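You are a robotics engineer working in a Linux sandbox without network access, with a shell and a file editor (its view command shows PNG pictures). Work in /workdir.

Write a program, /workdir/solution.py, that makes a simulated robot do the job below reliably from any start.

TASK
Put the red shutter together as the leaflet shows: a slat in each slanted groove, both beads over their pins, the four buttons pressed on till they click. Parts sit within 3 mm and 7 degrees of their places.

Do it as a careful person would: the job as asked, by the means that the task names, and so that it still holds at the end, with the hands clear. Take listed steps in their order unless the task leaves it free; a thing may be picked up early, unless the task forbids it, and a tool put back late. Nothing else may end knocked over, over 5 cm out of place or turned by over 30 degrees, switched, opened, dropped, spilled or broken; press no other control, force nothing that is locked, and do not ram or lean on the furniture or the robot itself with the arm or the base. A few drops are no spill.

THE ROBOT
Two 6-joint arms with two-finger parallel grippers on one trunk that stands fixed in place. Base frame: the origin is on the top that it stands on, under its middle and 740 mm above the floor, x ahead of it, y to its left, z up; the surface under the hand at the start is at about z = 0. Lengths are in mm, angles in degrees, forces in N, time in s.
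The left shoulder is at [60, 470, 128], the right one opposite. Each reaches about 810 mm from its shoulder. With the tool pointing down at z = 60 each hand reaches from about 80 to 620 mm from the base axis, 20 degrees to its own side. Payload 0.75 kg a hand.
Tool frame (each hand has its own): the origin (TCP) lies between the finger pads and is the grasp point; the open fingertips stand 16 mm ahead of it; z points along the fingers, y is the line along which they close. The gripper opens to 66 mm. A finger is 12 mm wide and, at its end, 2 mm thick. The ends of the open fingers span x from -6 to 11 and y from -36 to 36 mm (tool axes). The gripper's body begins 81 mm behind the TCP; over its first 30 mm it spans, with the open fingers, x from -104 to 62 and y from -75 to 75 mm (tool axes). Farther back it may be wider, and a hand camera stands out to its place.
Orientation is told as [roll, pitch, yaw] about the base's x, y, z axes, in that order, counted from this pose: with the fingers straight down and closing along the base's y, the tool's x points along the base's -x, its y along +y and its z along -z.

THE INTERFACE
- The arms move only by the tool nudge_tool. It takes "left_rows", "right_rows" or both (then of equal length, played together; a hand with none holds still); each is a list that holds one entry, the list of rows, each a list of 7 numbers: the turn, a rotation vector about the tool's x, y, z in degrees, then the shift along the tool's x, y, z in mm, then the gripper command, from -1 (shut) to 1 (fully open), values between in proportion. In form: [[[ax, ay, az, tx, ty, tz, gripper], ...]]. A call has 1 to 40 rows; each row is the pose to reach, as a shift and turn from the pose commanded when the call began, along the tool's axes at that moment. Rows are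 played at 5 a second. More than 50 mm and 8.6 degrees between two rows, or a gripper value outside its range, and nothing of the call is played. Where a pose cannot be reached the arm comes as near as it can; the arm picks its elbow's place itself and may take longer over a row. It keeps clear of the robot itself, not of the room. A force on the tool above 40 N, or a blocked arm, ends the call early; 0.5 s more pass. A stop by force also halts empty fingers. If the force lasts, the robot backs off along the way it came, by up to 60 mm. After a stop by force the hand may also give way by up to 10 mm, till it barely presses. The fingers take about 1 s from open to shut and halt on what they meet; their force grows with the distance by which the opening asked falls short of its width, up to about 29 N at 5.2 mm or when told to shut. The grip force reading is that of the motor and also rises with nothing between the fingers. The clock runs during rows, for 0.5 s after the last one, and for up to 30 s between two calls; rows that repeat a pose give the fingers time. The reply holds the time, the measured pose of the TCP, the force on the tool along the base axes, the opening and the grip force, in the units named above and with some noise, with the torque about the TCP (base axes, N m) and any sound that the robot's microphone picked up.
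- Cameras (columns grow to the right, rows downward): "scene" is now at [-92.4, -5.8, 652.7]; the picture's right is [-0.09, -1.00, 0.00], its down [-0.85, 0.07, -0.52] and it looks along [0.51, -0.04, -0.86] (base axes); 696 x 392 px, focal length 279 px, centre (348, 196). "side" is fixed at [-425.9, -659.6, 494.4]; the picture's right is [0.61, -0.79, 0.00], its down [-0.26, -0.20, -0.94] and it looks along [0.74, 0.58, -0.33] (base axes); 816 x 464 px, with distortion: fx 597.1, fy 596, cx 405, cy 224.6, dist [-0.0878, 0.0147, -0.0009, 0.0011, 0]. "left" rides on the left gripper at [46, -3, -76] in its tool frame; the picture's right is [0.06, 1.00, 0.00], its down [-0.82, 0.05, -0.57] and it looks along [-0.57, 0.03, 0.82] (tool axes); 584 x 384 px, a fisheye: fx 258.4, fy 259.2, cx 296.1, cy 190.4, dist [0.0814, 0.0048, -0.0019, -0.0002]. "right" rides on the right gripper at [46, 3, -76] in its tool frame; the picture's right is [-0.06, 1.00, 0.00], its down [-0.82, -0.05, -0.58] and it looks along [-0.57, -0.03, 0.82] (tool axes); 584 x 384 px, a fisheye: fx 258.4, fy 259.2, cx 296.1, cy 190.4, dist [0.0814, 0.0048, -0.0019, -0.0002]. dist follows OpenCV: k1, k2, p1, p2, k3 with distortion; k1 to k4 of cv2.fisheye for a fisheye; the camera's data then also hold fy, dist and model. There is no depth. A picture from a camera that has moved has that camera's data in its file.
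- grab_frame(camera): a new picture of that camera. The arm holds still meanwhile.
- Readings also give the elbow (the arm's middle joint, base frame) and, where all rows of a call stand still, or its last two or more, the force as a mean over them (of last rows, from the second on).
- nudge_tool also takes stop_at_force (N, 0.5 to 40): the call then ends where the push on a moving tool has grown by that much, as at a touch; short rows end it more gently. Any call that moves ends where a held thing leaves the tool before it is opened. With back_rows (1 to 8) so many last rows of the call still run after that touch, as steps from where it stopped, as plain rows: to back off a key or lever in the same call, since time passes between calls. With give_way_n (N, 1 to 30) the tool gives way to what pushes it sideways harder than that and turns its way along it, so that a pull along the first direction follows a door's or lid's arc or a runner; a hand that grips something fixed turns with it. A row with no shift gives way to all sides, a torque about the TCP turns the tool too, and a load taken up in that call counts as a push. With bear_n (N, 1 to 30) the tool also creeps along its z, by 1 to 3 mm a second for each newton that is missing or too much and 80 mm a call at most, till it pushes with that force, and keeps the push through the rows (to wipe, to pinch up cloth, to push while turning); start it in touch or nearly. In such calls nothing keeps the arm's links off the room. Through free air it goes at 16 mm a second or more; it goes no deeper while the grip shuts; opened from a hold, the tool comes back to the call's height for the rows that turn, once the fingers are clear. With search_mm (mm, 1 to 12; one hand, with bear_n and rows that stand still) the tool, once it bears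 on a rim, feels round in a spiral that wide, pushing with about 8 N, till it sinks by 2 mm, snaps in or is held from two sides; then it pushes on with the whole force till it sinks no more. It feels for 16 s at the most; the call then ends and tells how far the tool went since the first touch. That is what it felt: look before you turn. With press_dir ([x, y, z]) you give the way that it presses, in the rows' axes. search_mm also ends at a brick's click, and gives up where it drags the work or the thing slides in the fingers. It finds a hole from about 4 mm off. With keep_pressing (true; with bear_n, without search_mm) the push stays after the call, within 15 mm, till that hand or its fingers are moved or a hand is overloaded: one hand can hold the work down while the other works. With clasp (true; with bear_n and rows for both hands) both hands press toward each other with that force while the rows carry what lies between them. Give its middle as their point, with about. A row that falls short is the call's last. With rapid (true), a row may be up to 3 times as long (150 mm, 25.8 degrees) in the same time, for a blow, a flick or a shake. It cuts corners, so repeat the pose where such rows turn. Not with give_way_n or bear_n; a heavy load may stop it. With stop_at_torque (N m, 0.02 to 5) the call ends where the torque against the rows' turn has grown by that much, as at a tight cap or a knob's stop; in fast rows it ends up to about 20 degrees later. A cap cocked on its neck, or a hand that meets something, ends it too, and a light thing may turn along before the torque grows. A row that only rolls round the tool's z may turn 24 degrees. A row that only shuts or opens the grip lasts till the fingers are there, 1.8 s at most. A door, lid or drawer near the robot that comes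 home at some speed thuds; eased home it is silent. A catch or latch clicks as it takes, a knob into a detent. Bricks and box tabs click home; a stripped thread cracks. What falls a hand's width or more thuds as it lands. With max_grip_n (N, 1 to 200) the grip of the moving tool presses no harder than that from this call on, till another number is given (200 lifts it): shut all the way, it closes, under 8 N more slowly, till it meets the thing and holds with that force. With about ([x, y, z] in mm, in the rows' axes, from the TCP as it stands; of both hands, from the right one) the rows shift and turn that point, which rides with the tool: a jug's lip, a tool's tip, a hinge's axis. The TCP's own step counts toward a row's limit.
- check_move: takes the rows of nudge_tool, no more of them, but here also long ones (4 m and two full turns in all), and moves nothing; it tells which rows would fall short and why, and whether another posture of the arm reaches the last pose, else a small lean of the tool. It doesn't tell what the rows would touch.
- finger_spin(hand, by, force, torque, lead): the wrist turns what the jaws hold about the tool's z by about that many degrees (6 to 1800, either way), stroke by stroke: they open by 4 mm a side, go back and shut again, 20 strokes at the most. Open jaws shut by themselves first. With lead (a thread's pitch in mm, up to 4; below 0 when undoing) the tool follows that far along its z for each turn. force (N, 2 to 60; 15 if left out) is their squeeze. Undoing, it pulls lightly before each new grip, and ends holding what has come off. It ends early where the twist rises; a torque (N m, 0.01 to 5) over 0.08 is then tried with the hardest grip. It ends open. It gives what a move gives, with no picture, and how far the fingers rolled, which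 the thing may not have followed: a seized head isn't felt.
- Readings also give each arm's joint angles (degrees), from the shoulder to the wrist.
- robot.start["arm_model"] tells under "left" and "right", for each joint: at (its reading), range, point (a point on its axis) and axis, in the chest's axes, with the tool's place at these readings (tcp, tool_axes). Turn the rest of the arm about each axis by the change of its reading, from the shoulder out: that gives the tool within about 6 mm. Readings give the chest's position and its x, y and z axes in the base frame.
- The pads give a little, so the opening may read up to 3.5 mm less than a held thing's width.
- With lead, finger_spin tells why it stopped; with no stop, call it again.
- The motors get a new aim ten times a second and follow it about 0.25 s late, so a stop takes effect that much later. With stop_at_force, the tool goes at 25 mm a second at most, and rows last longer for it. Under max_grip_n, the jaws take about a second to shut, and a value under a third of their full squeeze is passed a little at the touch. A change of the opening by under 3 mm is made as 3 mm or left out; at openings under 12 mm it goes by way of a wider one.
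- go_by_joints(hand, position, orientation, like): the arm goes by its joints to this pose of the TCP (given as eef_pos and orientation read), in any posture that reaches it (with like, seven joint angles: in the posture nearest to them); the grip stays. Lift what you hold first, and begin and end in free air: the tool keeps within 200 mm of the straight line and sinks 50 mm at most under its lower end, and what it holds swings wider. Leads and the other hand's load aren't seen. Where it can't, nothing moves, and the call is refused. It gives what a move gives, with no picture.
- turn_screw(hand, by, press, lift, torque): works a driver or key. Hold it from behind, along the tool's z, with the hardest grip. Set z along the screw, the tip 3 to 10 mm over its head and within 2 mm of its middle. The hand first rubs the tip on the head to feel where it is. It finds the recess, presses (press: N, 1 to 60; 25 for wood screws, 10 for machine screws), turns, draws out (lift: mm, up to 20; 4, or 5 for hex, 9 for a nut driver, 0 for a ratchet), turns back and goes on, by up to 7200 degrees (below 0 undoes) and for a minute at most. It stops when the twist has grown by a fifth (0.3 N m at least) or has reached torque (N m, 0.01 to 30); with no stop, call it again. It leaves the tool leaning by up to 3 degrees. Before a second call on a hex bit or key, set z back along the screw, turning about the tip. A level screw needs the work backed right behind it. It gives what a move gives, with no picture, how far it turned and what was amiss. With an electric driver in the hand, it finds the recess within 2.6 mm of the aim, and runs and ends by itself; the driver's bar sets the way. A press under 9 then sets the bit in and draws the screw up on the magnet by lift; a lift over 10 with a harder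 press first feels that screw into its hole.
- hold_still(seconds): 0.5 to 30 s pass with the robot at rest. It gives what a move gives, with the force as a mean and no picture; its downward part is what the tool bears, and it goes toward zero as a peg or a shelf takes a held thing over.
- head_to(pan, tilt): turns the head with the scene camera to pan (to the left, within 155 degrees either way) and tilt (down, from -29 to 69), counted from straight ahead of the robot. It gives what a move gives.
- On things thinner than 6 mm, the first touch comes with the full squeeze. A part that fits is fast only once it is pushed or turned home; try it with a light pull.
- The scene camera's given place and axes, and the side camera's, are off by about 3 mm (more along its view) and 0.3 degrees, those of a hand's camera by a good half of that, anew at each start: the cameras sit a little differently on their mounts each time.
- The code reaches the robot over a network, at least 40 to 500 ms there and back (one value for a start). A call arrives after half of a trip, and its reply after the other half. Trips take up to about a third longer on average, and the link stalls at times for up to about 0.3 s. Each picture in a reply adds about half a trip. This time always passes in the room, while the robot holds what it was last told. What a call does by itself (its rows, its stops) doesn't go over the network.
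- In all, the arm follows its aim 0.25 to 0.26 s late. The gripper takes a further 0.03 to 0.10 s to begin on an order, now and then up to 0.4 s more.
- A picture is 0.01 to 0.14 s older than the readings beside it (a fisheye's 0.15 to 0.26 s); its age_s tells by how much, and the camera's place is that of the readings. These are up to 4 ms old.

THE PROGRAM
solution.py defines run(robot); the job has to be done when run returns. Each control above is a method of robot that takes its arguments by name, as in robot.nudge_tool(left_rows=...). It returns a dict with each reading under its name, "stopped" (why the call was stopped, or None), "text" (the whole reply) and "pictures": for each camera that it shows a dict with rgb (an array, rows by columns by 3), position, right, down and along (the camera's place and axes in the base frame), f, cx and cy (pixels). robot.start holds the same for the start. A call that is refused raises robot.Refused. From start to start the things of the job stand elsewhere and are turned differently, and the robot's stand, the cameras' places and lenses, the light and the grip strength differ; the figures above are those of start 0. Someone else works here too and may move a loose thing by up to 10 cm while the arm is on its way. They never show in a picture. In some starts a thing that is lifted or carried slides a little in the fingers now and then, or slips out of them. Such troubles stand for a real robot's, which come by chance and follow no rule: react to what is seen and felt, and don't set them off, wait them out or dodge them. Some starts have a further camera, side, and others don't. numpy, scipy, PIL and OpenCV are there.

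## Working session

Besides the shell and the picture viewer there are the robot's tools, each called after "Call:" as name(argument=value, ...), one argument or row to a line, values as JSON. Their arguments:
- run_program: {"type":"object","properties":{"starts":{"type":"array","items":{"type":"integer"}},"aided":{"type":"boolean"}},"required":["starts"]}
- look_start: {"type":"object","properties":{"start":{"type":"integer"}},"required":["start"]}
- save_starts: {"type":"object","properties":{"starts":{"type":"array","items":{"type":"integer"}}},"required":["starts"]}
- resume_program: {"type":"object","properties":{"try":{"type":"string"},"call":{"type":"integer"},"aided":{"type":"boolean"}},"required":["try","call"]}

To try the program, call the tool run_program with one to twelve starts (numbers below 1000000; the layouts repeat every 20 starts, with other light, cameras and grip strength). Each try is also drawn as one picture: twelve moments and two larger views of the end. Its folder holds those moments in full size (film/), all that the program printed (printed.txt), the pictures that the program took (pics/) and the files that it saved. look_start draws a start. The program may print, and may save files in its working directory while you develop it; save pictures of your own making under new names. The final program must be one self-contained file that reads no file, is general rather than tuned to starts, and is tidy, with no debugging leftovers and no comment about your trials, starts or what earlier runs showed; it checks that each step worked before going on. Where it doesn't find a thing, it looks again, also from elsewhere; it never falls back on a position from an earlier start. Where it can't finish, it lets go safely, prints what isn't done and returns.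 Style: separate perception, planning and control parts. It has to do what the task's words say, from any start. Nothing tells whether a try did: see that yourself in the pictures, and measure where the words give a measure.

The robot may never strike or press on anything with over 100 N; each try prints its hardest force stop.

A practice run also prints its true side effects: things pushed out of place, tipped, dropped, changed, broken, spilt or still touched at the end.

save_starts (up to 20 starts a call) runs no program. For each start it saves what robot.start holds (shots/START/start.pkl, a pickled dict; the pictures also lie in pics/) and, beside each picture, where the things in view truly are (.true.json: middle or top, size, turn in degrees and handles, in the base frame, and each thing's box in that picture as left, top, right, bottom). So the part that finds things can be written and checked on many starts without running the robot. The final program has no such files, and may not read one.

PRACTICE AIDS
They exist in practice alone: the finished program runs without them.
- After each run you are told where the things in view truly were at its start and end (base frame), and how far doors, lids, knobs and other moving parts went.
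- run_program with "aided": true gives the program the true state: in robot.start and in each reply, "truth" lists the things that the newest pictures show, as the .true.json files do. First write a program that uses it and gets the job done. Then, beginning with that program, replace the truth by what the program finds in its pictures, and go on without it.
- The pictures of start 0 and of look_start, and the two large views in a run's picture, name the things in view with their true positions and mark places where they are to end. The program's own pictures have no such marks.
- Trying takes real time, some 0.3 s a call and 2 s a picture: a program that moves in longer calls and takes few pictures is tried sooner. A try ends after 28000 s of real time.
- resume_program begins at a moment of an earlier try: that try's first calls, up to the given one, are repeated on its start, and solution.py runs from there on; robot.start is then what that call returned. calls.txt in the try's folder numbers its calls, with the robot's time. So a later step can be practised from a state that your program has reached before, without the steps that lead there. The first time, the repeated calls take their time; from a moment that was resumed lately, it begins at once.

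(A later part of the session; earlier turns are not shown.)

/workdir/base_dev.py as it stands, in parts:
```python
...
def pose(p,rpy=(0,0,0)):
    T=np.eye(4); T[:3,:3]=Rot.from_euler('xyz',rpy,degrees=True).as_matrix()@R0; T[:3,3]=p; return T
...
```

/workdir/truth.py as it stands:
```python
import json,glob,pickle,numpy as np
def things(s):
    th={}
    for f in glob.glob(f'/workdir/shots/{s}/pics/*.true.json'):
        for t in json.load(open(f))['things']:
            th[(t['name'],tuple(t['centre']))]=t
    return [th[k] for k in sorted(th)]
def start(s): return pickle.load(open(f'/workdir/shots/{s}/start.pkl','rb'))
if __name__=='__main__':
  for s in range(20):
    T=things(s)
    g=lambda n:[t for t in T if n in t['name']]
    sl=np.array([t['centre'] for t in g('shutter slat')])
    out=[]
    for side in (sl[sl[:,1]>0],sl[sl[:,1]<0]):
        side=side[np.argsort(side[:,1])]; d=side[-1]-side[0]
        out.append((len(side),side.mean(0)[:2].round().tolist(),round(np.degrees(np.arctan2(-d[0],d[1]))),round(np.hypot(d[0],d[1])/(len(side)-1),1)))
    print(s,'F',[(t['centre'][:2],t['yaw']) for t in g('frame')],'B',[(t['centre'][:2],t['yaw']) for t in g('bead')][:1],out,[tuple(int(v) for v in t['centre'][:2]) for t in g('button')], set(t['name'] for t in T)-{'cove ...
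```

```bash
cd /workdir; head -9 runs/003_start0/printed.txt; ls runs/003_start0; cat > sheet.py <<'E'
import sys,cv2,glob,numpy as np
def sheet(files,out,cols=3,scale=1.0,label=True):
    ims=[]
    for f in files:
        i=cv2.imread(f) if isinstance(f,str) else f
        i=cv2.resize(i,None,fx=scale,fy=scale,interpolation=cv2.INTER_CUBIC if scale>1 else cv2.INTER_AREA)
        if isinstance(f,str) and label: cv2.putText(i,f.split('/')[-1][:-4],(4,14),0,0.45,(0,255,255),1)
        ims.append(i)
    h=max(i.shape[0] for i in ims); w=max(i.shape[1] for i in ims)
    ims=[np.pad(i,((0,h-i.shape[0]),(0,w-i.shape[1]),(0,0))) for i in ims]
    while len(ims)%cols: ims.append(np.zeros_like(ims[0]))
    cv2.imwrite(out,np.vstack([np.hstack(ims[i:i+cols]) for i in range(0,len(ims),cols)]))
if __name__=='__main__':
    sheet(sys.argv[4:],sys.argv[1],int(sys.argv[2]),float(sys.argv[3]))
E
f=$(ls runs/003_start0/pics/*_right.png | tail -n +2); python3 sheet.py v/a.png 3 1 $(echo "$f" | head -12);  python3 sheet.py v/b.png 3 1 $(echo "$f" | tail -8) $(ls runs/003_start0/pics/*_left.png | tail -n +2 | head -4)
```

```text
right [380, -288, 120] (0, 0, 20) [382.0, -290.3, 125.2] [-0.4, -0.6, 19.6] [29.4, 4.6, 0.0, 104.3, -0.6, 70.6, 10.0]
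right [400, -130, 160] (0, 0, 0) [399.2, -133.2, 157.7] [-0.7, -0.1, 0.4] [45.0, 24.9, 0.0, 68.5, -0.5, 87.1, 44.6]
    None ['right hand out of reach, approached as far as the arm can: row 4 (row 4: the arm is stretched; short by 25.0 mm and 0.0 degrees)']
right [400, 0, 160] (0, 0, 0) [401.1, -26.6, 156.9] [-0.6, -0.2, 0.1] [52.6, 55.3, 0.0, 13.9, -0.6, 111.2, 52.3]
right [400, -100, 110] (0, 0, 0) [399.3, -124.7, 98.9] [-1.4, 0.5, -0.2] [45.7, 28.6, 0.0, 73.7, -0.6, 79.1, 46.0]
right [400, 0, 110] (0, 0, 0) [398.4, -27.8, 105.3] [-0.7, -0.2, 0.1] [52.8, 46.5, 0.0, 40.9, -0.6, 93.1, 52.6]
right [330, -60, 110] (0, 20, 0) [330.8, -85.0, 97.1] [-1.7, 19.9, -0.5] [49.0, 35.2, 0.0, 65.1, 13.9, 94.0, 48.5]
right [330, -30, 110] (0, -20, 0) [330.6, -56.7, 98.1] [-2.0, -19.9, 0.7] [64.2, 24.7, 0.0, 82.7, -20.3, 66.7, 70.9]
right [390, -60, 110] (35, 0, 0) [392.2, -85.7, 111.3] [34.6, -0.8, -0.1] [39.4, 18.4, 0.0, 94.9, 35.3, 48.4, 19.6]
calls.txt
film
film.png
log.pkl
pics
printed.txt
solution.py
```

View /workdir/v/a.png

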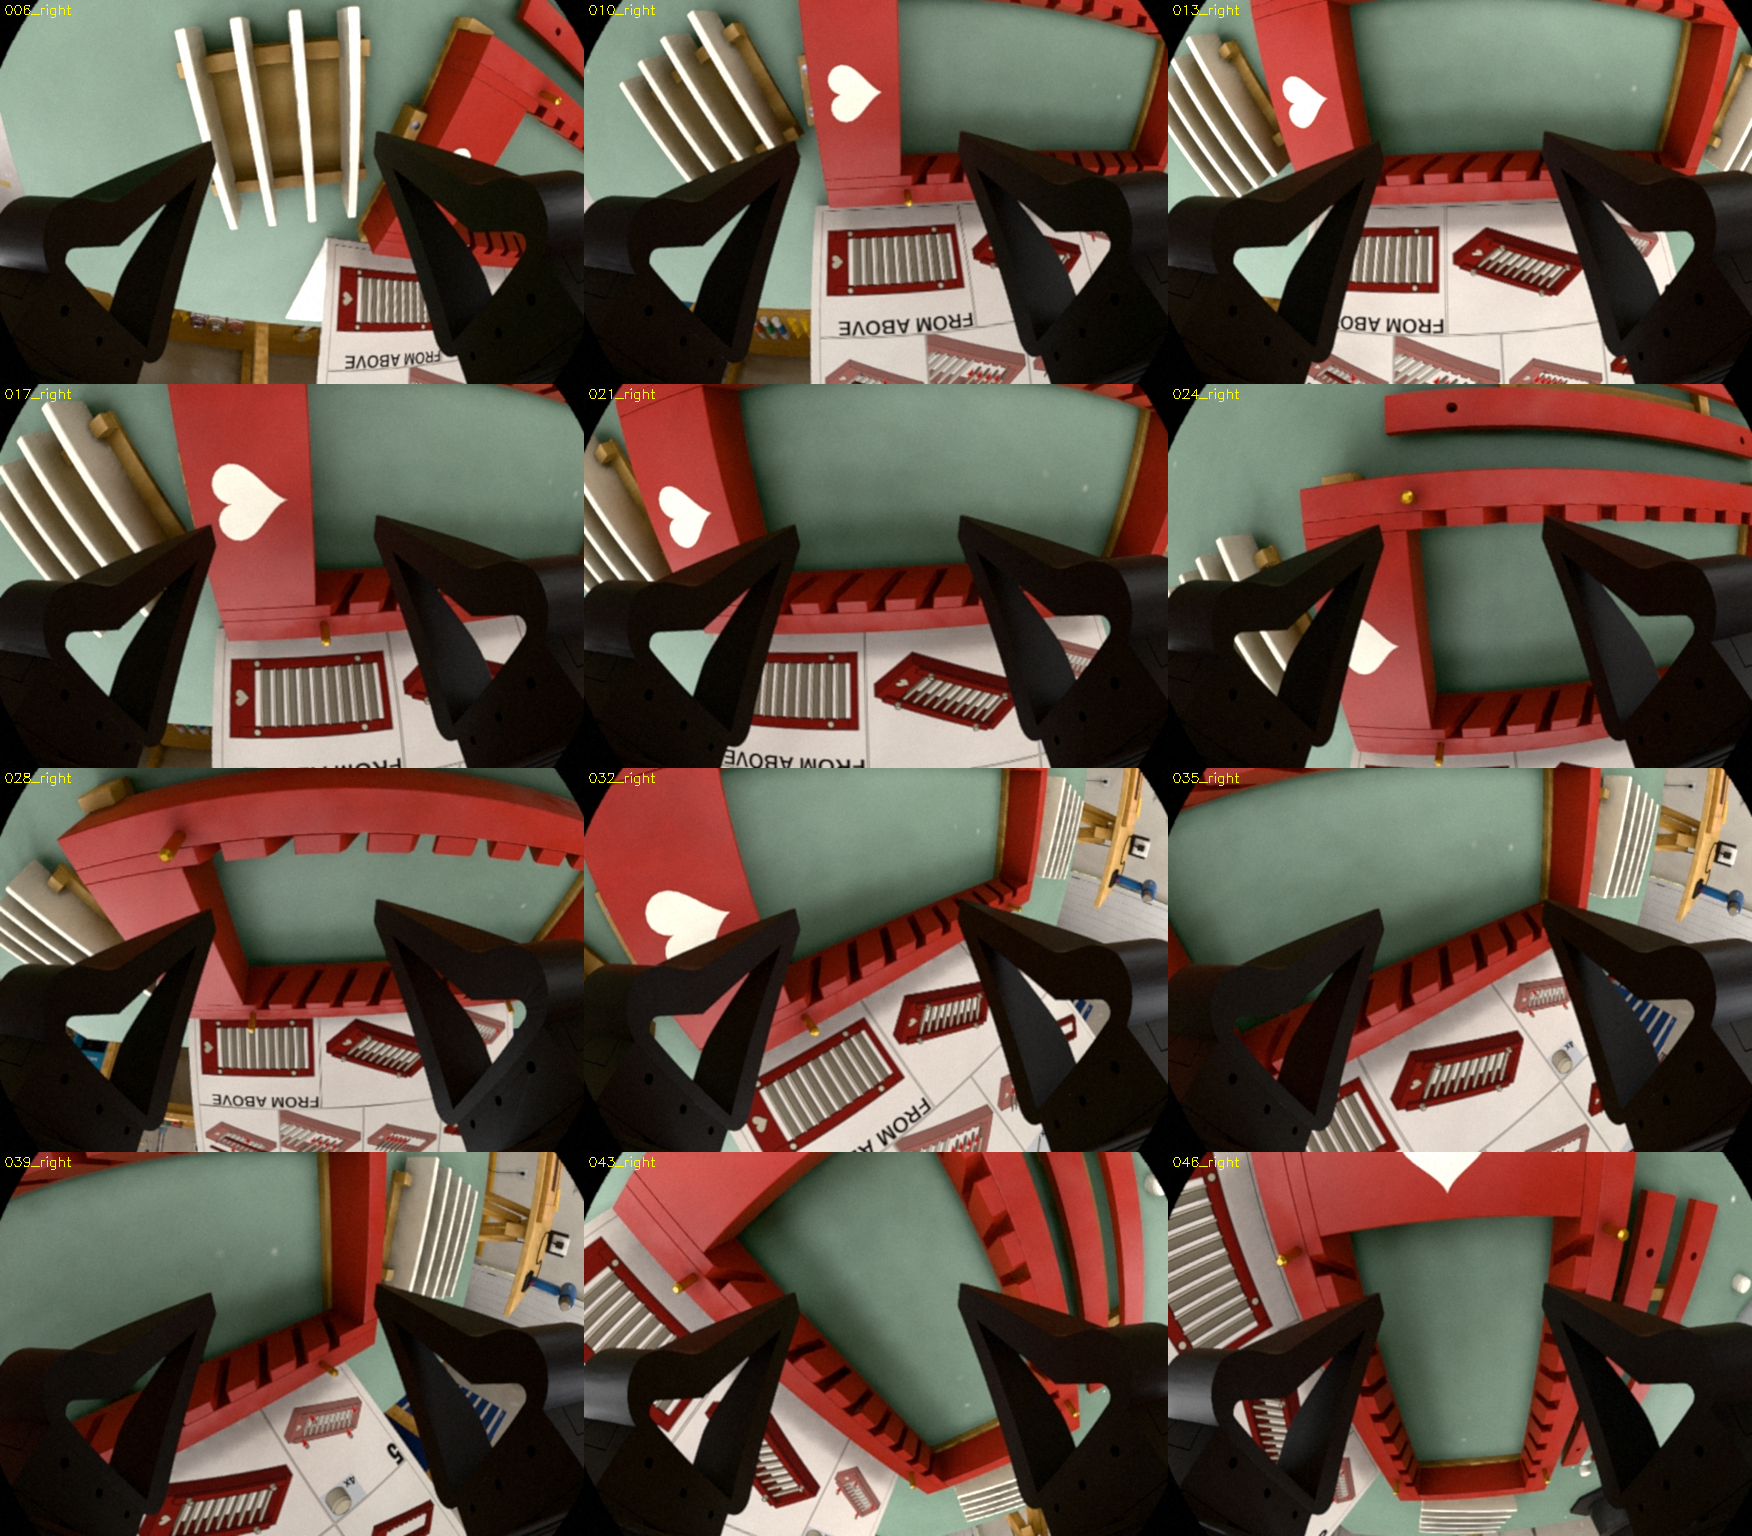

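View /workdir/v/b.png

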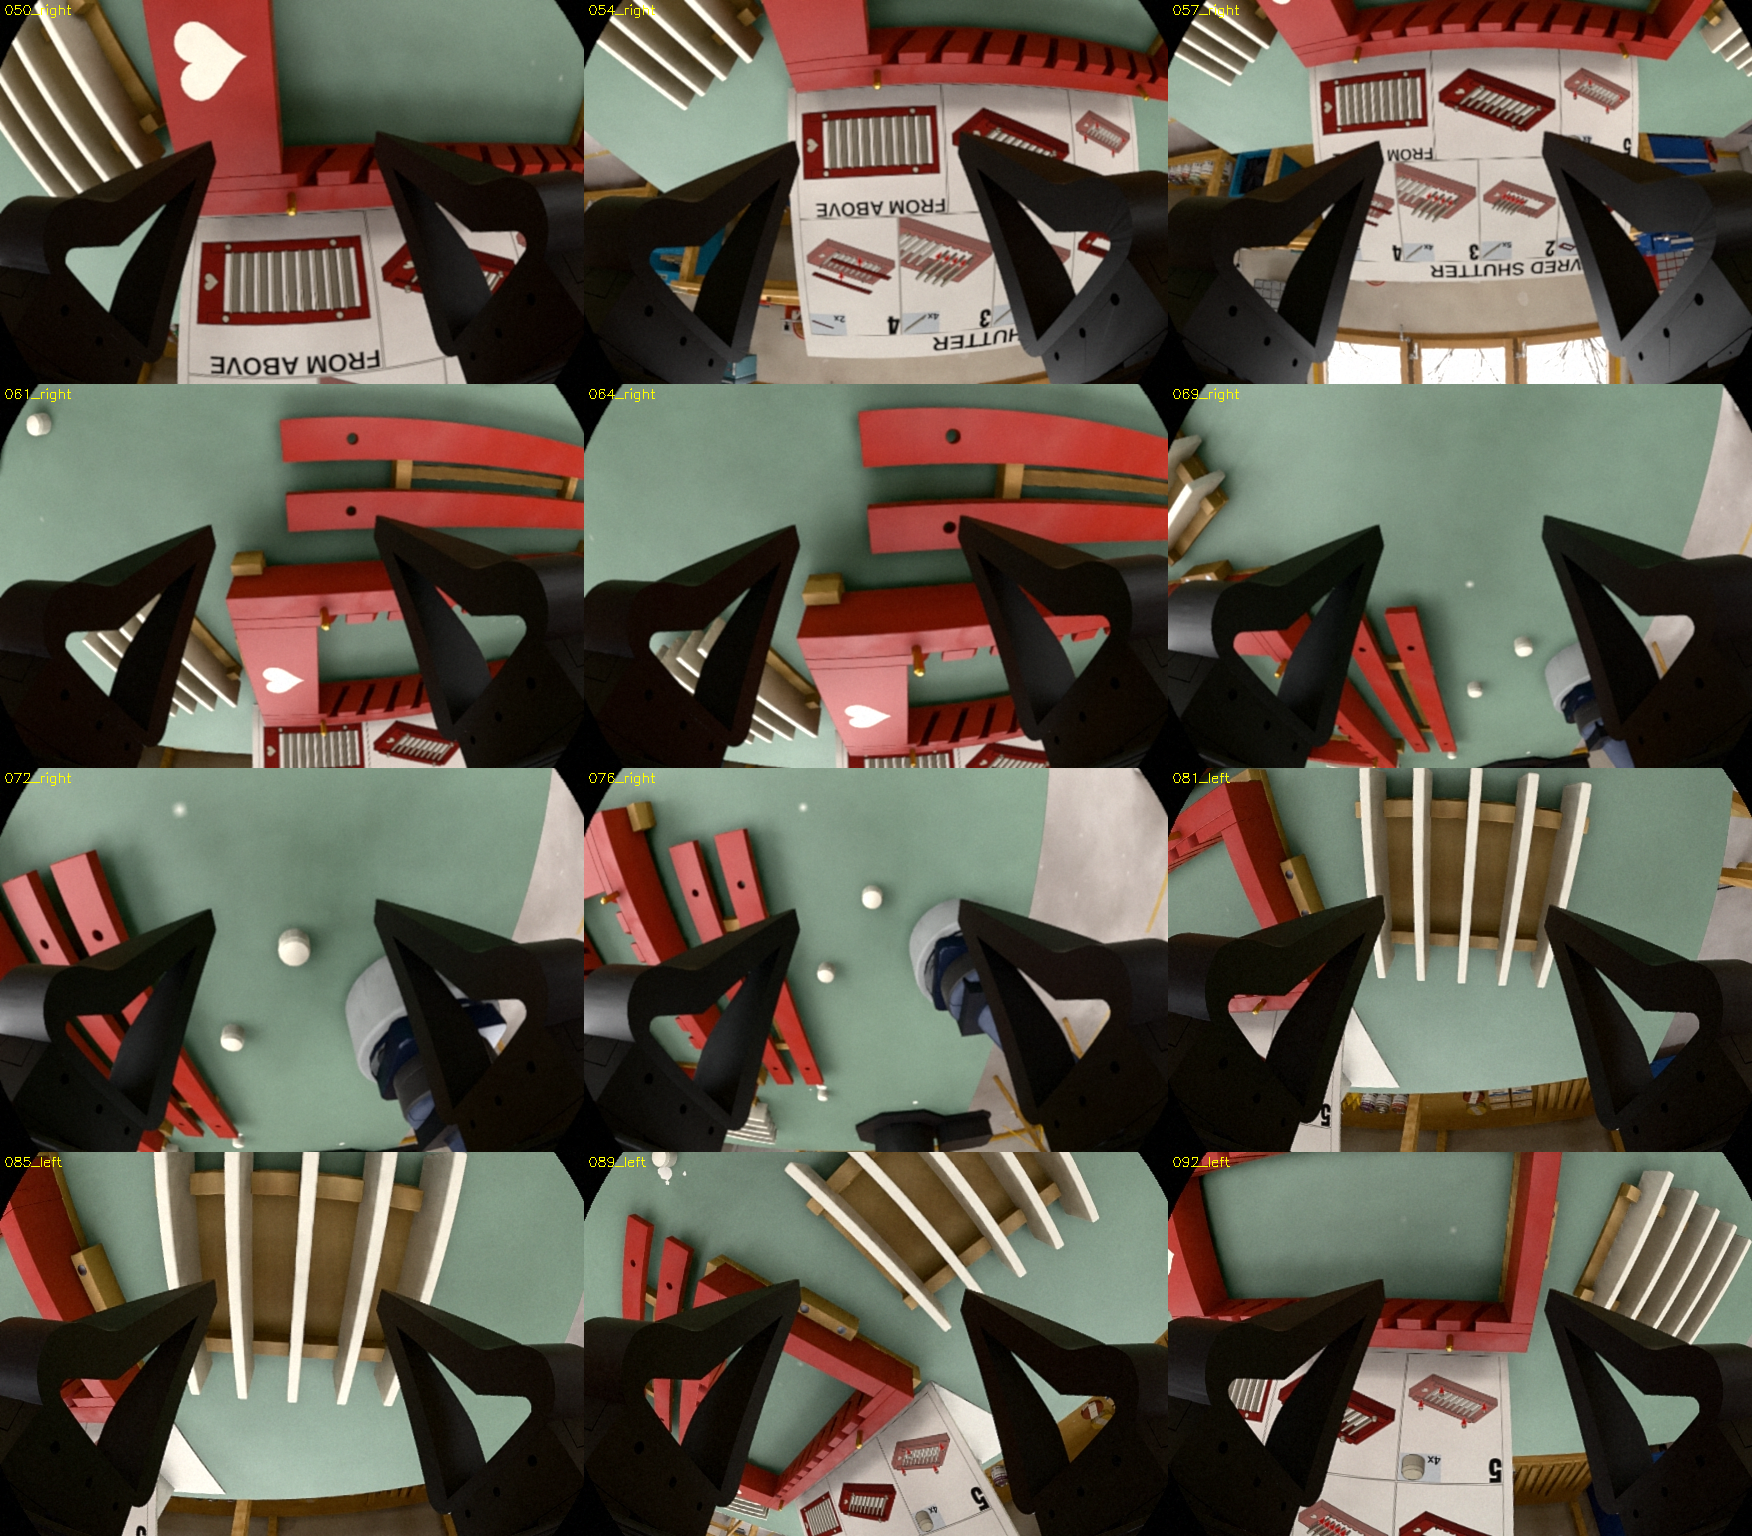

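```bash
cd /workdir
cat > geo.py <<'E'
import numpy as np, cv2, pickle
from scipy.spatial.transform import Rotation as Rot
class Cam:
    def __init__(s,p):
        s.rgb=p['rgb']; s.f=np.array([p['f'],p.get('fy',p['f'])]); s.c=np.array([p['cx'],p['cy']],float)
        s.model=p.get('model'); s.k=np.array(p.get('dist',[0]*5),float)
        U,_,V=np.linalg.svd(np.array([p['right'],p['down'],p['along']],float).T)
        s.T=np.eye(4); s.T[:3,:3]=U@V; s.T[:3,3]=p['position']
    def pix(s,P):
        r=np.hypot(P[...,0],P[...,1])+1e-9
        if s.model=='fisheye':
            t=np.arctan2(r,P[...,2]); t2=t*t; k=s.k
            d=t*(1+t2*(k[0]+t2*(k[1]+t2*(k[2]+t2*k[3]))))
            return P[...,:2]*(d/r)[...,None]*s.f+s.c
        q=P[...,:2]/P[...,2:]
        if s.model=='radial':
            r2=(q**2).sum(-1,keepdims=True); q=q*(1+s.k[0]*r2+s.k[1]*r2*r2)
        return q*s.f+s.c
    def proj(s,P,T=None):
        T=s.T if T is None else T
        return s.pix((np.asarray(P,float)-T[:3,3])@T[:3,:3])
    def ray(s,uv):
        q=(np.asarray(uv,float)-s.c)/s.f
        if s.model=='fisheye':
            d=np.linalg.norm(q,axis=-1)+1e-9; t=d.copy(); k=s.k
            for _ in range(12):
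                t2=t*t; t=d/(1+t2*(k[0]+t2*(k[1]+t2*(k[2]+t2*k[3]))))
            return np.concatenate([q*(np.sin(t)/d)[...,None],np.cos(t)[...,None]],-1)
        v=np.concatenate([q,np.ones(q.shape[:-1]+(1,))],-1); return v/np.linalg.norm(v,axis=-1,keepdims=True)
    def hit(s,uv,val,ax=2,T=None):
        T=s.T if T is None else T
        d=s.ray(uv)@T[:3,:3].T
        return T[:3,3]+d*((val-T[ax,3])/d[...,ax])[...,None]
    def ortho(s,o,a,b,w,h,T=None):
        u,v=np.meshgrid(np.arange(w),np.arange(h))
        uv=s.proj(np.array(o)+u[...,None]*np.array(a)+v[...,None]*np.array(b),T).astype(np.float32)
        return cv2.remap(s.rgb,uv[...,0],uv[...,1],cv2.INTER_CUBIC)
def save(n,rgb): cv2.imwrite('/workdir/v/'+n+'.png',np.ascontiguousarray(rgb[...,::-1]))
E
python3 -c "
from geo import *
import truth
log=pickle.load(open('runs/003_start0/log.pkl','rb'))
pics=[l for l in log if l[0]=='pic']
c=Cam(truth.start(0)['pictures']['scene'])
# corner points from zoomed picture
Z=np.array([[420,512],[966,478],[1012,698],[390,745],[440,542],[884,513],[910,680],[428,702],[944,585]])/4+[150,10]-0.375
for z in (45,49,53): print(z,c.hit(Z,z)[:,:2].round().tolist())
Z=np.array([[508,499],[874,473],[906,673],[496,702]])/4+[150,10]-0.375
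print(c.hit(Z,70).round())
Z=np.array([[358,67],[1005,38]])/4+[150,10]-0.375
print(c.hit(Z,200).round(),c.hit(Z,250).round())
ims=[]
for i in (5,6,3,11):
    c=Cam(pics[i][4]); ims.append(cv2.resize(c.rgb,None,fx=1.5,fy=1.5,interpolation=cv2.INTER_CUBIC))
c=Cam(pics[6][4]); a=cv2.resize(c.rgb[20:140,130:480],None,fx=4,fy=4,interpolation=cv2.INTER_CUBIC)
c=Cam(pics[4][4]); b=cv2.resize(c.rgb[165:265,130:480],None,fx=4,fy=4,interpolation=cv2.INTER_CUBIC)
c=Cam(pics[5][4]); d=cv2.resize(c.rgb[80:160,130:480],None,fx=4,fy=4,interpolation=cv2.INTER_CUBIC)
save('a',(255*(np.vstack([a,b,d])/255.)**0.7).astype(np.uint8))
"
```

```text
45 [[493.0, 217.0], [492.0, -185.0], [296.0, -182.0], [294.0, 219.0], [463.0, 200.0], [463.0, -119.0], [315.0, -118.0], [325.0, 198.0], [393.0, -153.0]]
49 [[489.0, 216.0], [488.0, -183.0], [293.0, -181.0], [292.0, 217.0], [459.0, 199.0], [459.0, -119.0], [313.0, -117.0], [322.0, 196.0], [390.0, -152.0]]
53 [[485.0, 214.0], [484.0, -182.0], [291.0, -180.0], [289.0, 216.0], [455.0, 198.0], [456.0, -118.0], [310.0, -116.0], [320.0, 195.0], [386.0, -151.0]]
[[ 476.  147.   70.]
 [ 479. -112.   70.]
 [ 304. -111.   70.]
 [ 304.  147.   70.]]
[[ 797.  245.  200.]
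 [ 796. -245.  200.]] [[ 699.  217.  250.]
 [ 698. -218.  250.]]
```

View /workdir/v/a.png

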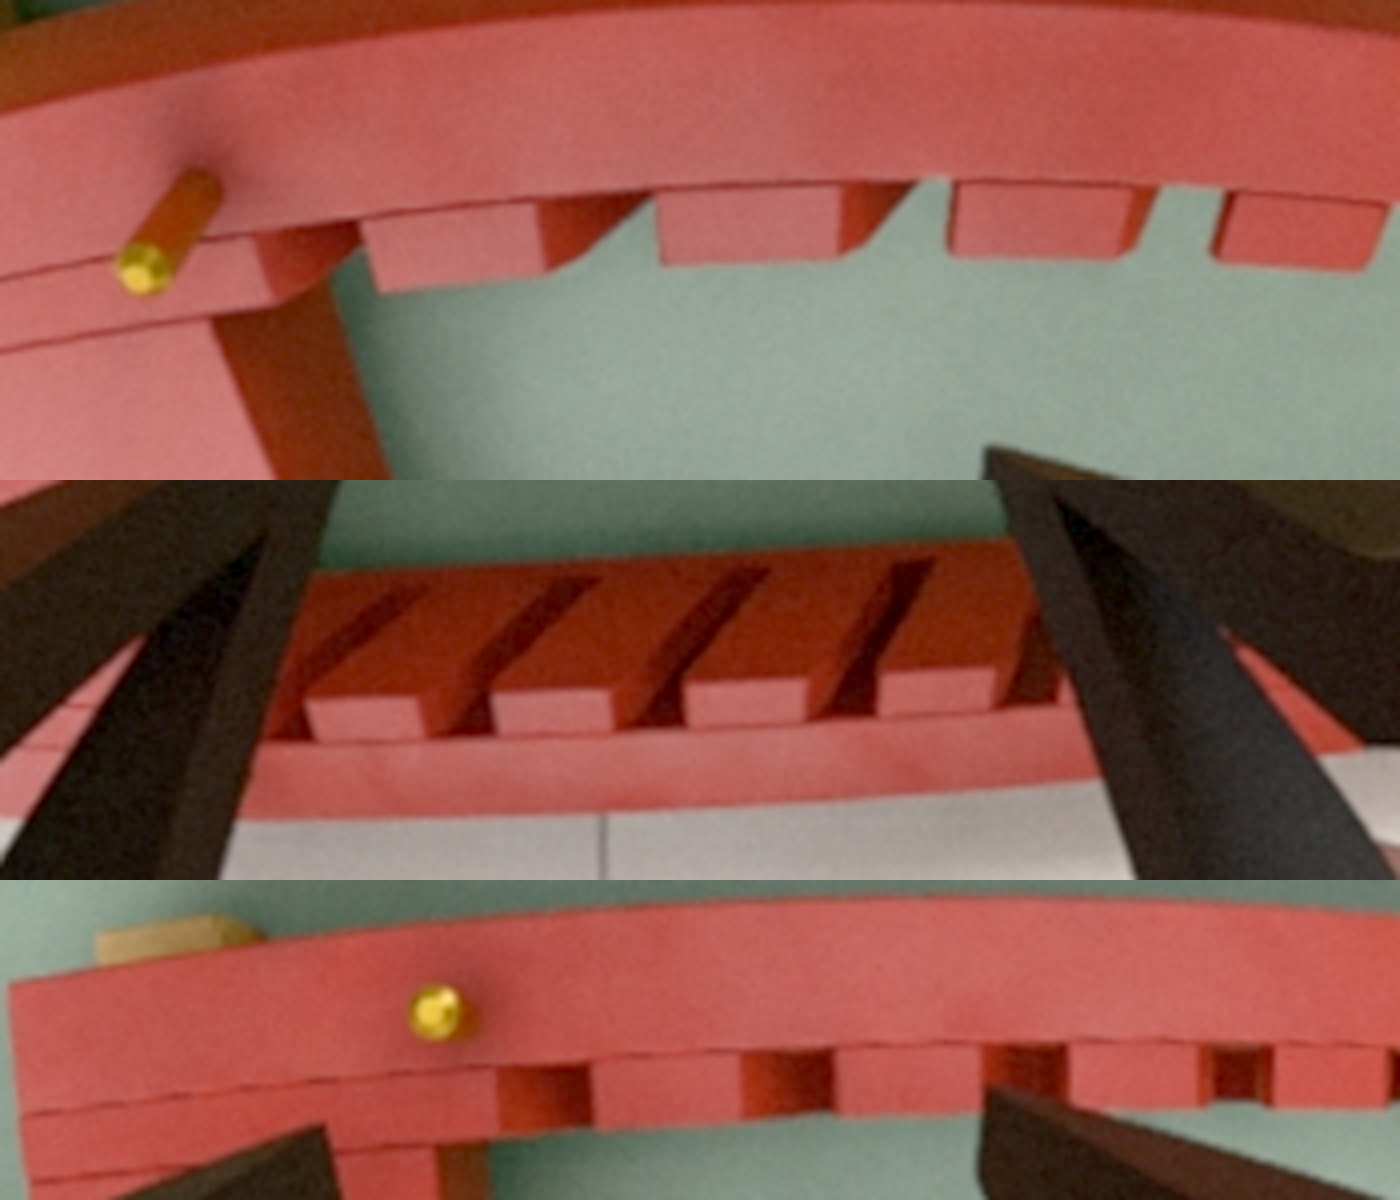

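```bash
cd /workdir; cat > meas1.py <<'E'
from geo import *
from scipy.ndimage import map_coordinates, gaussian_filter
from scipy.optimize import least_squares
log=pickle.load(open('runs/003_start0/log.pkl','rb'))
pics=[l for l in log if l[0]=='pic']
def redness(rgb):
    f=rgb.astype(np.float32); return (f[...,0]-f[...,1])/(f.sum(-1)+40)
def delta(T,x):
    T2=T.copy(); T2[:3,:3]=Rot.from_rotvec(x[:3]/100).as_matrix()@T[:3,:3]; T2[:3,3]+=x[3:6]; return T2
def segs(m):
    zt,zb,xi,y0,y1=m
    S=[]  # a,b,inward(red side),  normals of two faces
    up=(0,0,1)
    for sx in (1,-1):
        S.append(((sx*100,-200,zt),(sx*100,200,zt),up,(sx,0,0)))
        S.append(((sx*100,-200,zb),(sx*100,200,zb),(0,0,-1),(sx,0,0)))
        S.append(((-100,sx*200,zt),(100,sx*200,zt),up,(0,sx,0)))
        S.append(((sx*xi,y0,zb),(sx*xi,y1,zb),(0,0,-1),(-sx,0,0)))
        for sy in (1,-1): S.append(((sx*100,sy*200,zb),(sx*100,sy*200,zt),(sx,0,0),(0,sy,0)))
    S.append(((-xi,y0,zt),(xi,y0,zt),up,(0,1,0)));S.append(((-xi,y1,zt),(xi,y1,zt),up,(0,-1,0)))
    S.append(((-xi,y0,zb),(xi,y0,zb),(0,0,-1),(0,1,0)))
    return np.array(S,float)
def pts(m):
    S=segs(m); t=np.linspace(.03,.97,50)
    P=S[:,0,None]+(S[:,1]-S[:,0])[:,None]*t[:,None]
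    rep=lambda a:np.repeat(a,len(t),0)
    D=S[:,1]-S[:,0]; D/=np.linalg.norm(D,axis=1)[:,None]
    return P.reshape(-1,3),rep(D),rep(S[:,2]),rep(S[:,3])
def match(c,T,m,w):
    P,D,N1,N2=pts(m); V=T[:3,3]-P
    a=(V*N1).sum(1); b=(V*N2).sum(1)
    ok=(a*b<0)
    uv=c.proj(P,T); d=c.proj(P+D,T)-uv; d/=np.linalg.norm(d,axis=1)[:,None]; n=np.c_[-d[:,1],d[:,0]]
    o=c.proj(P-N1-N2,T)-uv; n*=np.sign((o*n).sum(1))[:,None]
    ok&=(uv[:,0]>8)&(uv[:,0]<575)&(uv[:,1]>4)&(uv[:,1]<380)
    s=np.arange(-w,w+.1,.5); Q=uv[:,None]+n[:,None]*s[:,None]
    f=c.rgb.astype(np.float32); F=gaussian_filter(f[...,0]-f[...,1],.7)
    pr=map_coordinates(F,[Q[...,1],Q[...,0]],order=1,mode='nearest')
    g=np.gradient(pr,axis=1); k=g[:,1:-1].argmax(1)+1; i=np.arange(len(k))
    off=.5*(g[i,k-1]-g[i,k+1])/(g[i,k-1]-2*g[i,k]+g[i,k+1]-1e-9)
    E=uv+n*(s[k]+.5*np.clip(off,-1,1))[:,None]
    dark=cv2.dilate((f.max(-1)<45).astype(np.uint8),np.ones((7,7)))
    ok&=(g[i,k]>4)&(dark[np.clip(E[:,1],0,383).astype(int),np.clip(E[:,0],0,583).astype(int)]==0)
    return np.where(ok)[0],E[ok],n[ok]
m=np.array([49,9,69,-136,180.])
use=[1,2,3,4,5,6,7,8,9,10,11,12,13,15,16,23,24,25,26]
C=[Cam(pics[i][4]) for i in use]; Ts=[]
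for c in C:
    T=c.T.copy(); T[:3,3]-=[390,20,0]; T0=T.copy(); x=np.zeros(6)
    for w in (25,20,14,9,6,4,3):
        I,E,n=match(c,delta(T0,x),m,w); P=pts(m)[0][I]
        x=least_squares(lambda x:np.r_[((c.proj(P,delta(T0,x))-E)*n).sum(1),x/4],x,loss='cauchy',f_scale=w/5).x
    Ts.append(delta(T0,x))
for w in (5,4,3,3):
    M=[match(c,T,m,w) for c,T in zip(C,Ts)]
    def res(z):
        P=pts(np.r_[z[0],9,z[1:4]])[0]
        return np.concatenate([np.r_[((c.proj(P[I],delta(T,z[4+6*j:10+6*j]))-E)*n).sum(1),z[4+6*j:10+6*j]/10] for j,(c,T,(I,E,n)) in enumerate(zip(C,Ts,M))])
    r=least_squares(res,np.r_[m[0],m[2:],np.zeros(6*len(C))],loss='cauchy',f_scale=.5,max_nfev=15); z=r.x
    m=np.r_[z[0],9,z[1:4]]; Ts=[delta(T,z[4+6*j:10+6*j]) for j,T in enumerate(Ts)]
    print(m.round(2),np.median(abs(r.fun)))
for i,c,T,mm in zip(use,C,Ts,M):
    print(i,len(mm[0]),(T[:3,3]+[390,20,0]-c.T[:3,3]).round(1),Rot.from_matrix(T[:3,:3]@c.T[:3,:3].T).as_rotvec(degrees=True).round(2))
pickle.dump((use,Ts,m),open('v/ba.pkl','wb'))
E
time python3 meas1.py
```

```text
[  49.87    9.     69.82 -135.16  164.62] 0.09290817659917203
[  49.96    9.     69.83 -135.08  162.86] 0.08787215225057127
[  49.88    9.     69.8  -135.07  160.33] 0.08374146318986647
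[  49.95    9.     69.84 -135.09  148.12] 0.08401034626294274
1 153 [ 1.1 -1.9  4.2] [2.44 2.63 0.33]
2 164 [ 2.1 -2.2  5. ] [1.9  2.53 1.66]
3 98 [ 0.3 -1.4  4. ] [ 2.44  2.33 -0.13]
4 68 [ 1.9 -2.5  4.8] [2.09 2.84 0.68]
5 93 [ 2.2 -1.6  6.3] [ 2.79  2.5  -0.14]
6 121 [-1.7 -1.3  1.6] [ 0.88  2.72 -0.71]
7 156 [ 3.4 -2.7  6.3] [ 2.51  0.92 -0.98]
8 96 [ 3.  -5.3  6.4] [ 2.39  1.3  -0.58]
9 71 [ 3.2 -5.4  6.4] [2.23 1.55 0.06]
10 133 [ 0.  -3.8  2.3] [2.11 2.48 0.44]
11 199 [-0.3 -4.3  0.7] [2.19 2.35 0.09]
12 74 [ 1.6 -1.5  4.6] [2.32 2.73 0.07]
13 73 [ 0.1 -1.1  2.2] [ 1.06  3.33 -0.37]
15 165 [-2.2 -1.3  3.5] [ 2.05  2.76 -0.6 ]
16 132 [ 0.2 -0.4  8.3] [ 2.74  3.94 -1.66]
23 95 [3.7 4.7 4. ] [ 0.54  1.71 -0.27]
24 59 [4.  5.5 3.6] [ 0.4   1.66 -0.23]
25 101 [5.6 4.7 5.4] [ 0.14  1.89 -0.47]
26 145 [4.3 4.6 3.4] [ 0.43  1.94 -0.1 ]
real	0m8.673s
user	0m11.809s
sys	0m0.324s
```

```bash
cd /workdir; cat > meas2.py <<'E'
from geo import *
log=pickle.load(open('runs/003_start0/log.pkl','rb'))
pics=[l for l in log if l[0]=='pic']
use,Ts,m=pickle.load(open('v/ba.pkl','rb')); T=dict(zip(use,Ts))
def strip(i,o,a,b,w,h,s=8,g=.7):
    c=Cam(pics[i][4]); im=c.ortho(o,np.array(a)/s,np.array(b)/s,w*s,h*s,T[i])
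    im=(255*(im/255.)**g).astype(np.uint8)
    a=np.array(a);b=np.array(b)
    for k in range(0,w,10):
        cv2.line(im,(k*s,0),(k*s,8),(255,255,0),1); cv2.putText(im,str(int(np.dot(o+k*a,abs(a)))),(k*s+2,18),0,.4,(255,255,0))
    for k in range(0,h,10):
        cv2.line(im,(0,k*s),(8,k*s),(255,255,0),1); cv2.putText(im,str(int(np.dot(o+k*b,abs(b)))),(10,k*s+4),0,.4,(255,255,0))
    return im
if __name__=='__main__':
  save('a',np.vstack([strip(4,(70,-140,60),(0,1,0),(0,0,-1),180,55),strip(5,(-105,-160,50),(0,1,0),(1,0,0),180,42),strip(24,(70,20,60),(0,1,0),(0,0,-1),180,55),strip(25,(-105,20,50),(0,1,0),(1,0,0),180,42)]))
E
python3 meas2.py
```

```text
(no output)
```

View /workdir/v/a.png

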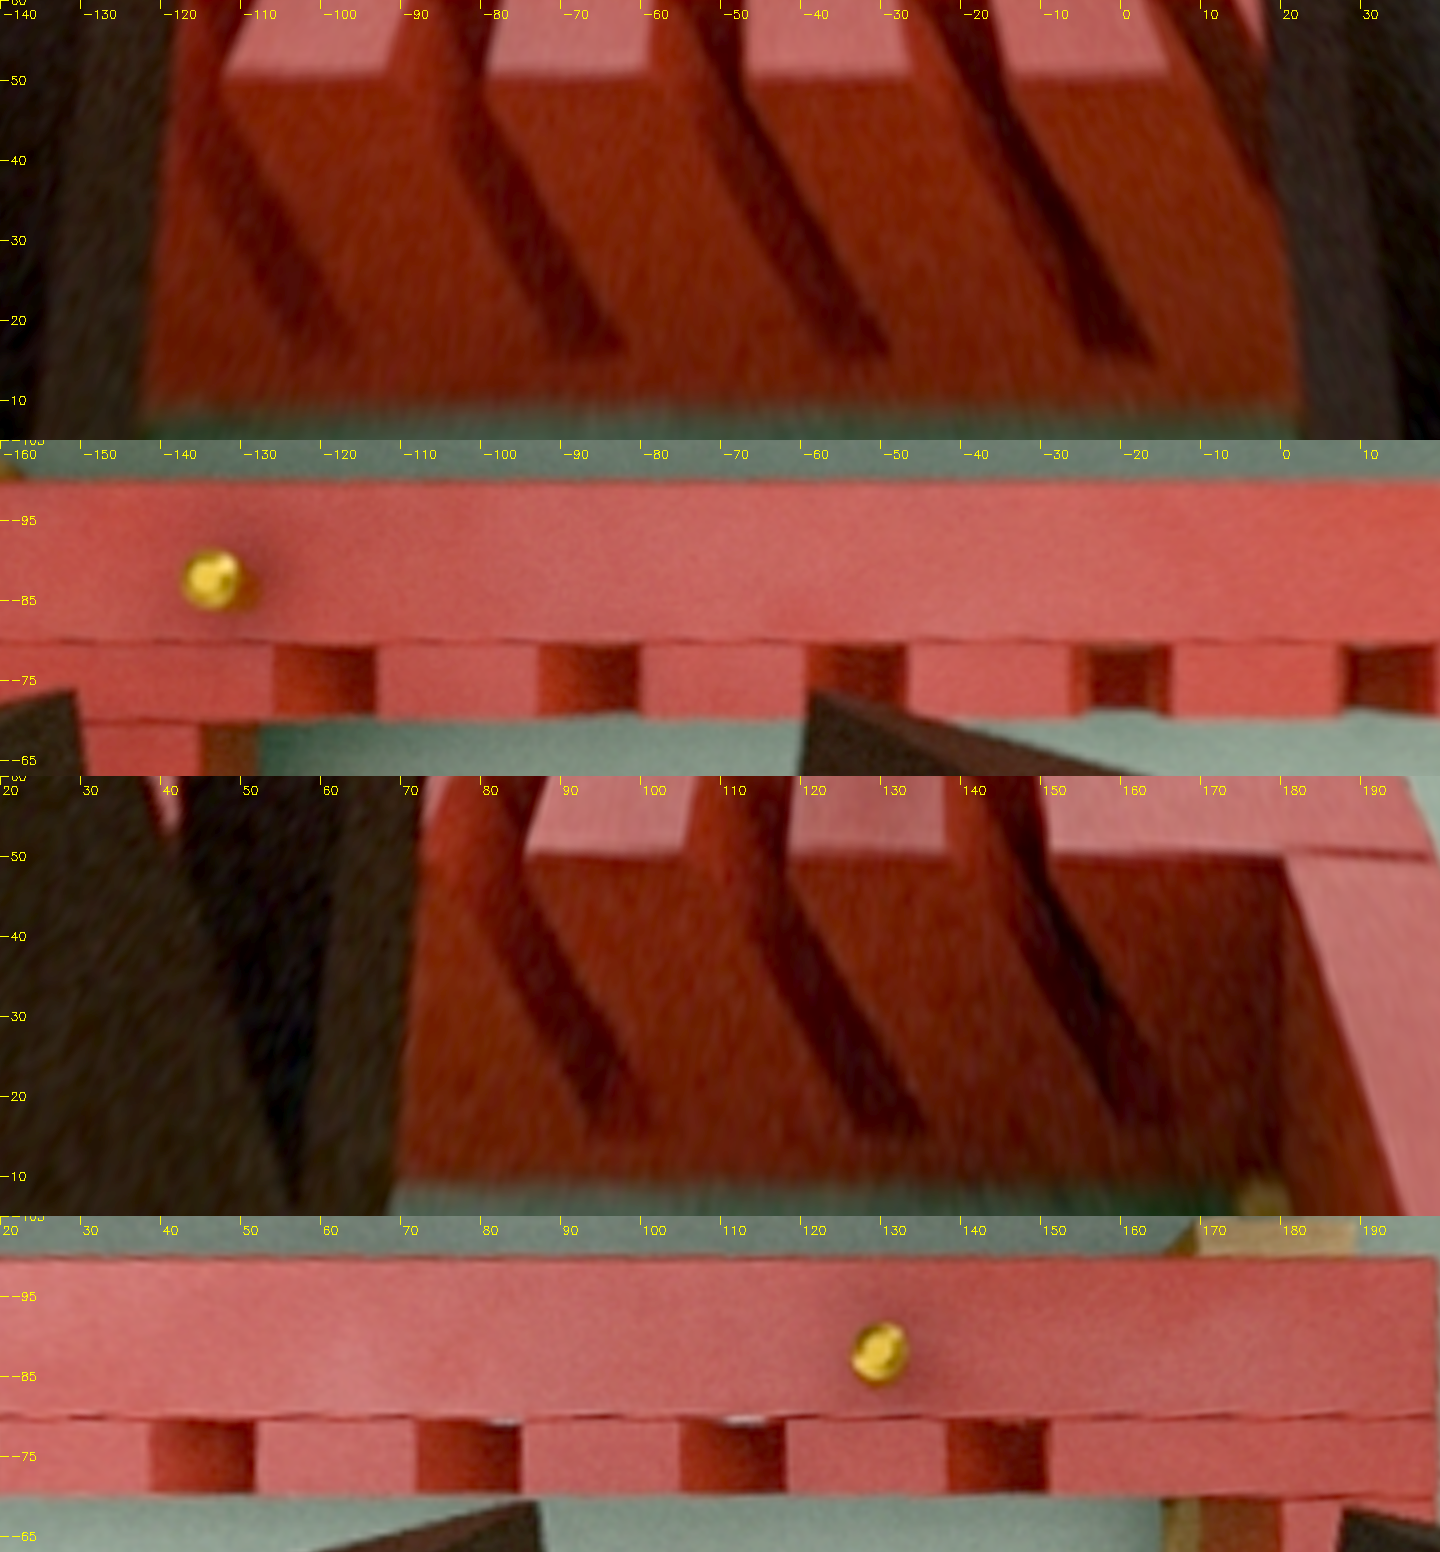

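```bash
cd /workdir
cat > kin1.py <<'E'
from base_dev import *
import truth
from scipy.optimize import least_squares
log=pickle.load(open('runs/003_start0/log.pkl','rb'))
st=truth.start(0)
def fk(m,q):
    T=np.eye(4); T[:3,:3]=np.array(m['tool_axes']).T; T[:3,3]=m['tcp']
    for j in (6,5,4,3,1,0):
        a=np.array(m['axis'][j]); R=Rot.from_rotvec(a/np.linalg.norm(a)*np.radians(q[j]-m['at'][j])).as_matrix(); p=np.array(m['point'][j])
        E=np.eye(4); E[:3,:3]=R; E[:3,3]=p-R@p; T=E@T
    T[2,3]+=128; return T
def err(A,B): return np.r_[A[:3,3]-B[:3,3],Rot.from_matrix(A[:3,:3]@B[:3,:3].T).as_rotvec(degrees=True)]
np.set_printoptions(precision=2,suppress=True,linewidth=200)
for l in log:
    if l[0]=='pic' and l[1]!='scene':
        n=l[1]; r=l[3]; m=st['arm_model'][n]; q=np.array(r[n+'_joint angles']); M=pose(r[n+'_eef_pos'],r[n+'_orientation'])
        C=l[2].copy()
        if n=='right' and abs(C[1,3]-M[1,3])>15: C[:3,3]+=[0,-25,0]
        qc=least_squares(lambda x:err(fk(m,x),C),q).x
        print(n,err(fk(m,q),M),(qc-q)[[0,1,3,4,5,6]],r[n+'_mean force'])
E
python3 kin1.py
```

```text
right [ 0.55 -0.28  0.24 -0.05 -0.07 -0.04] [ 0.23  0.51  0.43  0.61 -0.39 -0.41] [0.82, 0.29, 3.47]
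right [ 0.14 -0.02 -0.08 -0.    0.05 -0.01] [-0.01  0.23 -0.82  0.54  0.14  0.35] [-7.81, -7.88, -3.16]
right [ 0.4  -0.05 -0.16 -0.05 -0.05 -0.06] [ 0.01  1.   -2.68  0.64  1.24  0.28] [-3.22, -3.81, 0.14]
right [ 0.37 -0.27  0.5  -0.01 -0.   -0.02] [-0.29 -1.39  0.22  0.64 -0.19 -0.64] [9.48, 9.75, 0.3]
right [-0.18 -0.16 -0.   -0.06 -0.03  0.03] [-0.19  0.83 -2.45  0.64  1.16 -0.03] [-9.9, -12.82, -3.29]
right [ 0.48 -0.06  0.34  0.05 -0.12 -0.12] [-0.31 -1.43  0.08  1.07  0.44 -0.45] [8.83, 10.58, -0.81]
right [-0.14 -0.17  0.15 -0.01  0.04  0.05] [-0.13 -1.46  0.02  0.72 -0.39 -0.15] [5.02, 9.92, -1.06]
right [-0.29 -0.06 -0.44 -0.    0.08  0.  ] [-0.07  0.12  0.15  0.96  0.29 -0.48] [1.06, 1.23, 2.1]
right [-0.15  0.12 -0.08 -0.02 -0.04  0.04] [ 0.1   0.16 -0.56  0.78 -0.03  0.13] [-7.57, -7.83, -1.17]
right [ 0.32  0.06  0.86  0.12 -0.08  0.02] [-0.04  0.33 -1.24  0.63  0.45  0.26] [-8.73, -11.25, -1.85]
right [-0.02  0.21  0.06 -0.02  0.01  0.06] [-0.12 -1.9   0.56  0.7  -0.1  -0.47] [10.74, 13.51, 0.09]
right [ 0.4  -0.12  0.18 -0.01 -0.04  0.06] [-0.2  -1.39 -0.11  0.77  0.04 -0.23] [10.01, 11.67, 0.81]
right [ 0.22 -0.47 -0.26 -0.07 -0.01  0.02] [-0.2   0.02 -0.28  0.64 -0.2   0.36] [-9.05, -8.71, -2.25]
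right [-0.43  0.04 -0.38 -0.04  0.05  0.06] [-0.21 -1.56  0.19  0.52 -0.48 -0.16] [7.28, 9.73, 1.41]
right [ 0.19 -0.27 -0.2  -0.05  0.05  0.01] [-0.48  0.04 -1.16  0.6  -0.06 -0.17] [-5.45, -12.99, -4.6]
right [ 0.06 -0.22  0.22 -0.08  0.02  0.1 ] [-0.55 -1.17  0.05  1.05 -0.05 -0.7 ] [3.71, 9.1, -0.05]
right [-0.08 -0.33  0.05 -0.09  0.01  0.03] [-0.15  0.34 -0.04  1.05 -0.18 -0.51] [0.31, 0.98, 3.36]
right [-0.17 -0.01  0.12  0.   -0.01  0.05] [-0.25 -0.94  0.26  1.09 -0.07 -1.08] [2.36, 6.64, -1.13]
right [ 0.28  0.07 -0.47  0.01 -0.02 -0.05] [-0.1  -0.16 -0.91  1.    0.13 -0.73] [-0.03, -5.95, 0.36]
right [-0.24 -0.06  0.16  0.01  0.03  0.06] [-0.3  -1.09 -1.38  1.    0.32 -0.74] [0.65, 1.51, -4.87]
left [ 0.14 -0.16 -0.34  0.04 -0.05 -0.08] [-0.11  0.04  0.12 -0.19 -0.71 -0.37] [-5.59, 1.67, -0.35]
left [-0.12 -0.16  0.12  0.04  0.05  0.04] [-0.11 -0.01  1.1  -0.19 -1.03 -0.37] [0.57, 0.0, 3.11]
left [-0.2  -0.31 -0.11  0.01  0.07  0.01] [ 0.37  0.23 -0.39 -0.22  0.2   0.02] [-6.08, 3.28, -1.63]
left [ 0.11  0.17  0.16  0.   -0.03  0.06] [ 0.16 -0.04 -0.08  0.03 -0.14  0.2 ] [-6.47, 6.48, -2.69]
left [ 0.15 -0.13  0.2  -0.   -0.05  0.05] [ 0.16 -0.23  0.96  0.04 -0.69  0.2 ] [0.35, -0.33, 2.94]
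left [-0.08 -0.24 -0.14  0.06  0.09  0.07] [ 0.1  -0.07  0.45  0.32 -0.11 -0.09] [-0.38, 0.29, 0.59]
left [-0.35 -0.48 -0.69  0.05  0.05  0.02] [-0.01 -0.58  0.06  0.18 -0.23 -0.27] [1.59, -1.87, 0.49]
left [ 0.22  0.11 -0.13  0.   -0.04  0.05] [-0.12 -0.18  0.25  0.13 -0.53  0.22] [-8.37, 6.89, -1.8]
left [ 0.25  0.14  0.28 -0.06  0.03 -0.08] [-0.06 -1.46  0.72 -0.18 -0.62  0.21] [6.28, -9.29, 0.97]
left [ 0.21 -0.25  0.32 -0.07 -0.03 -0.04] [ 0.   -0.72  0.1  -0.07  0.46  0.15] [5.18, -4.04, 1.28]
```

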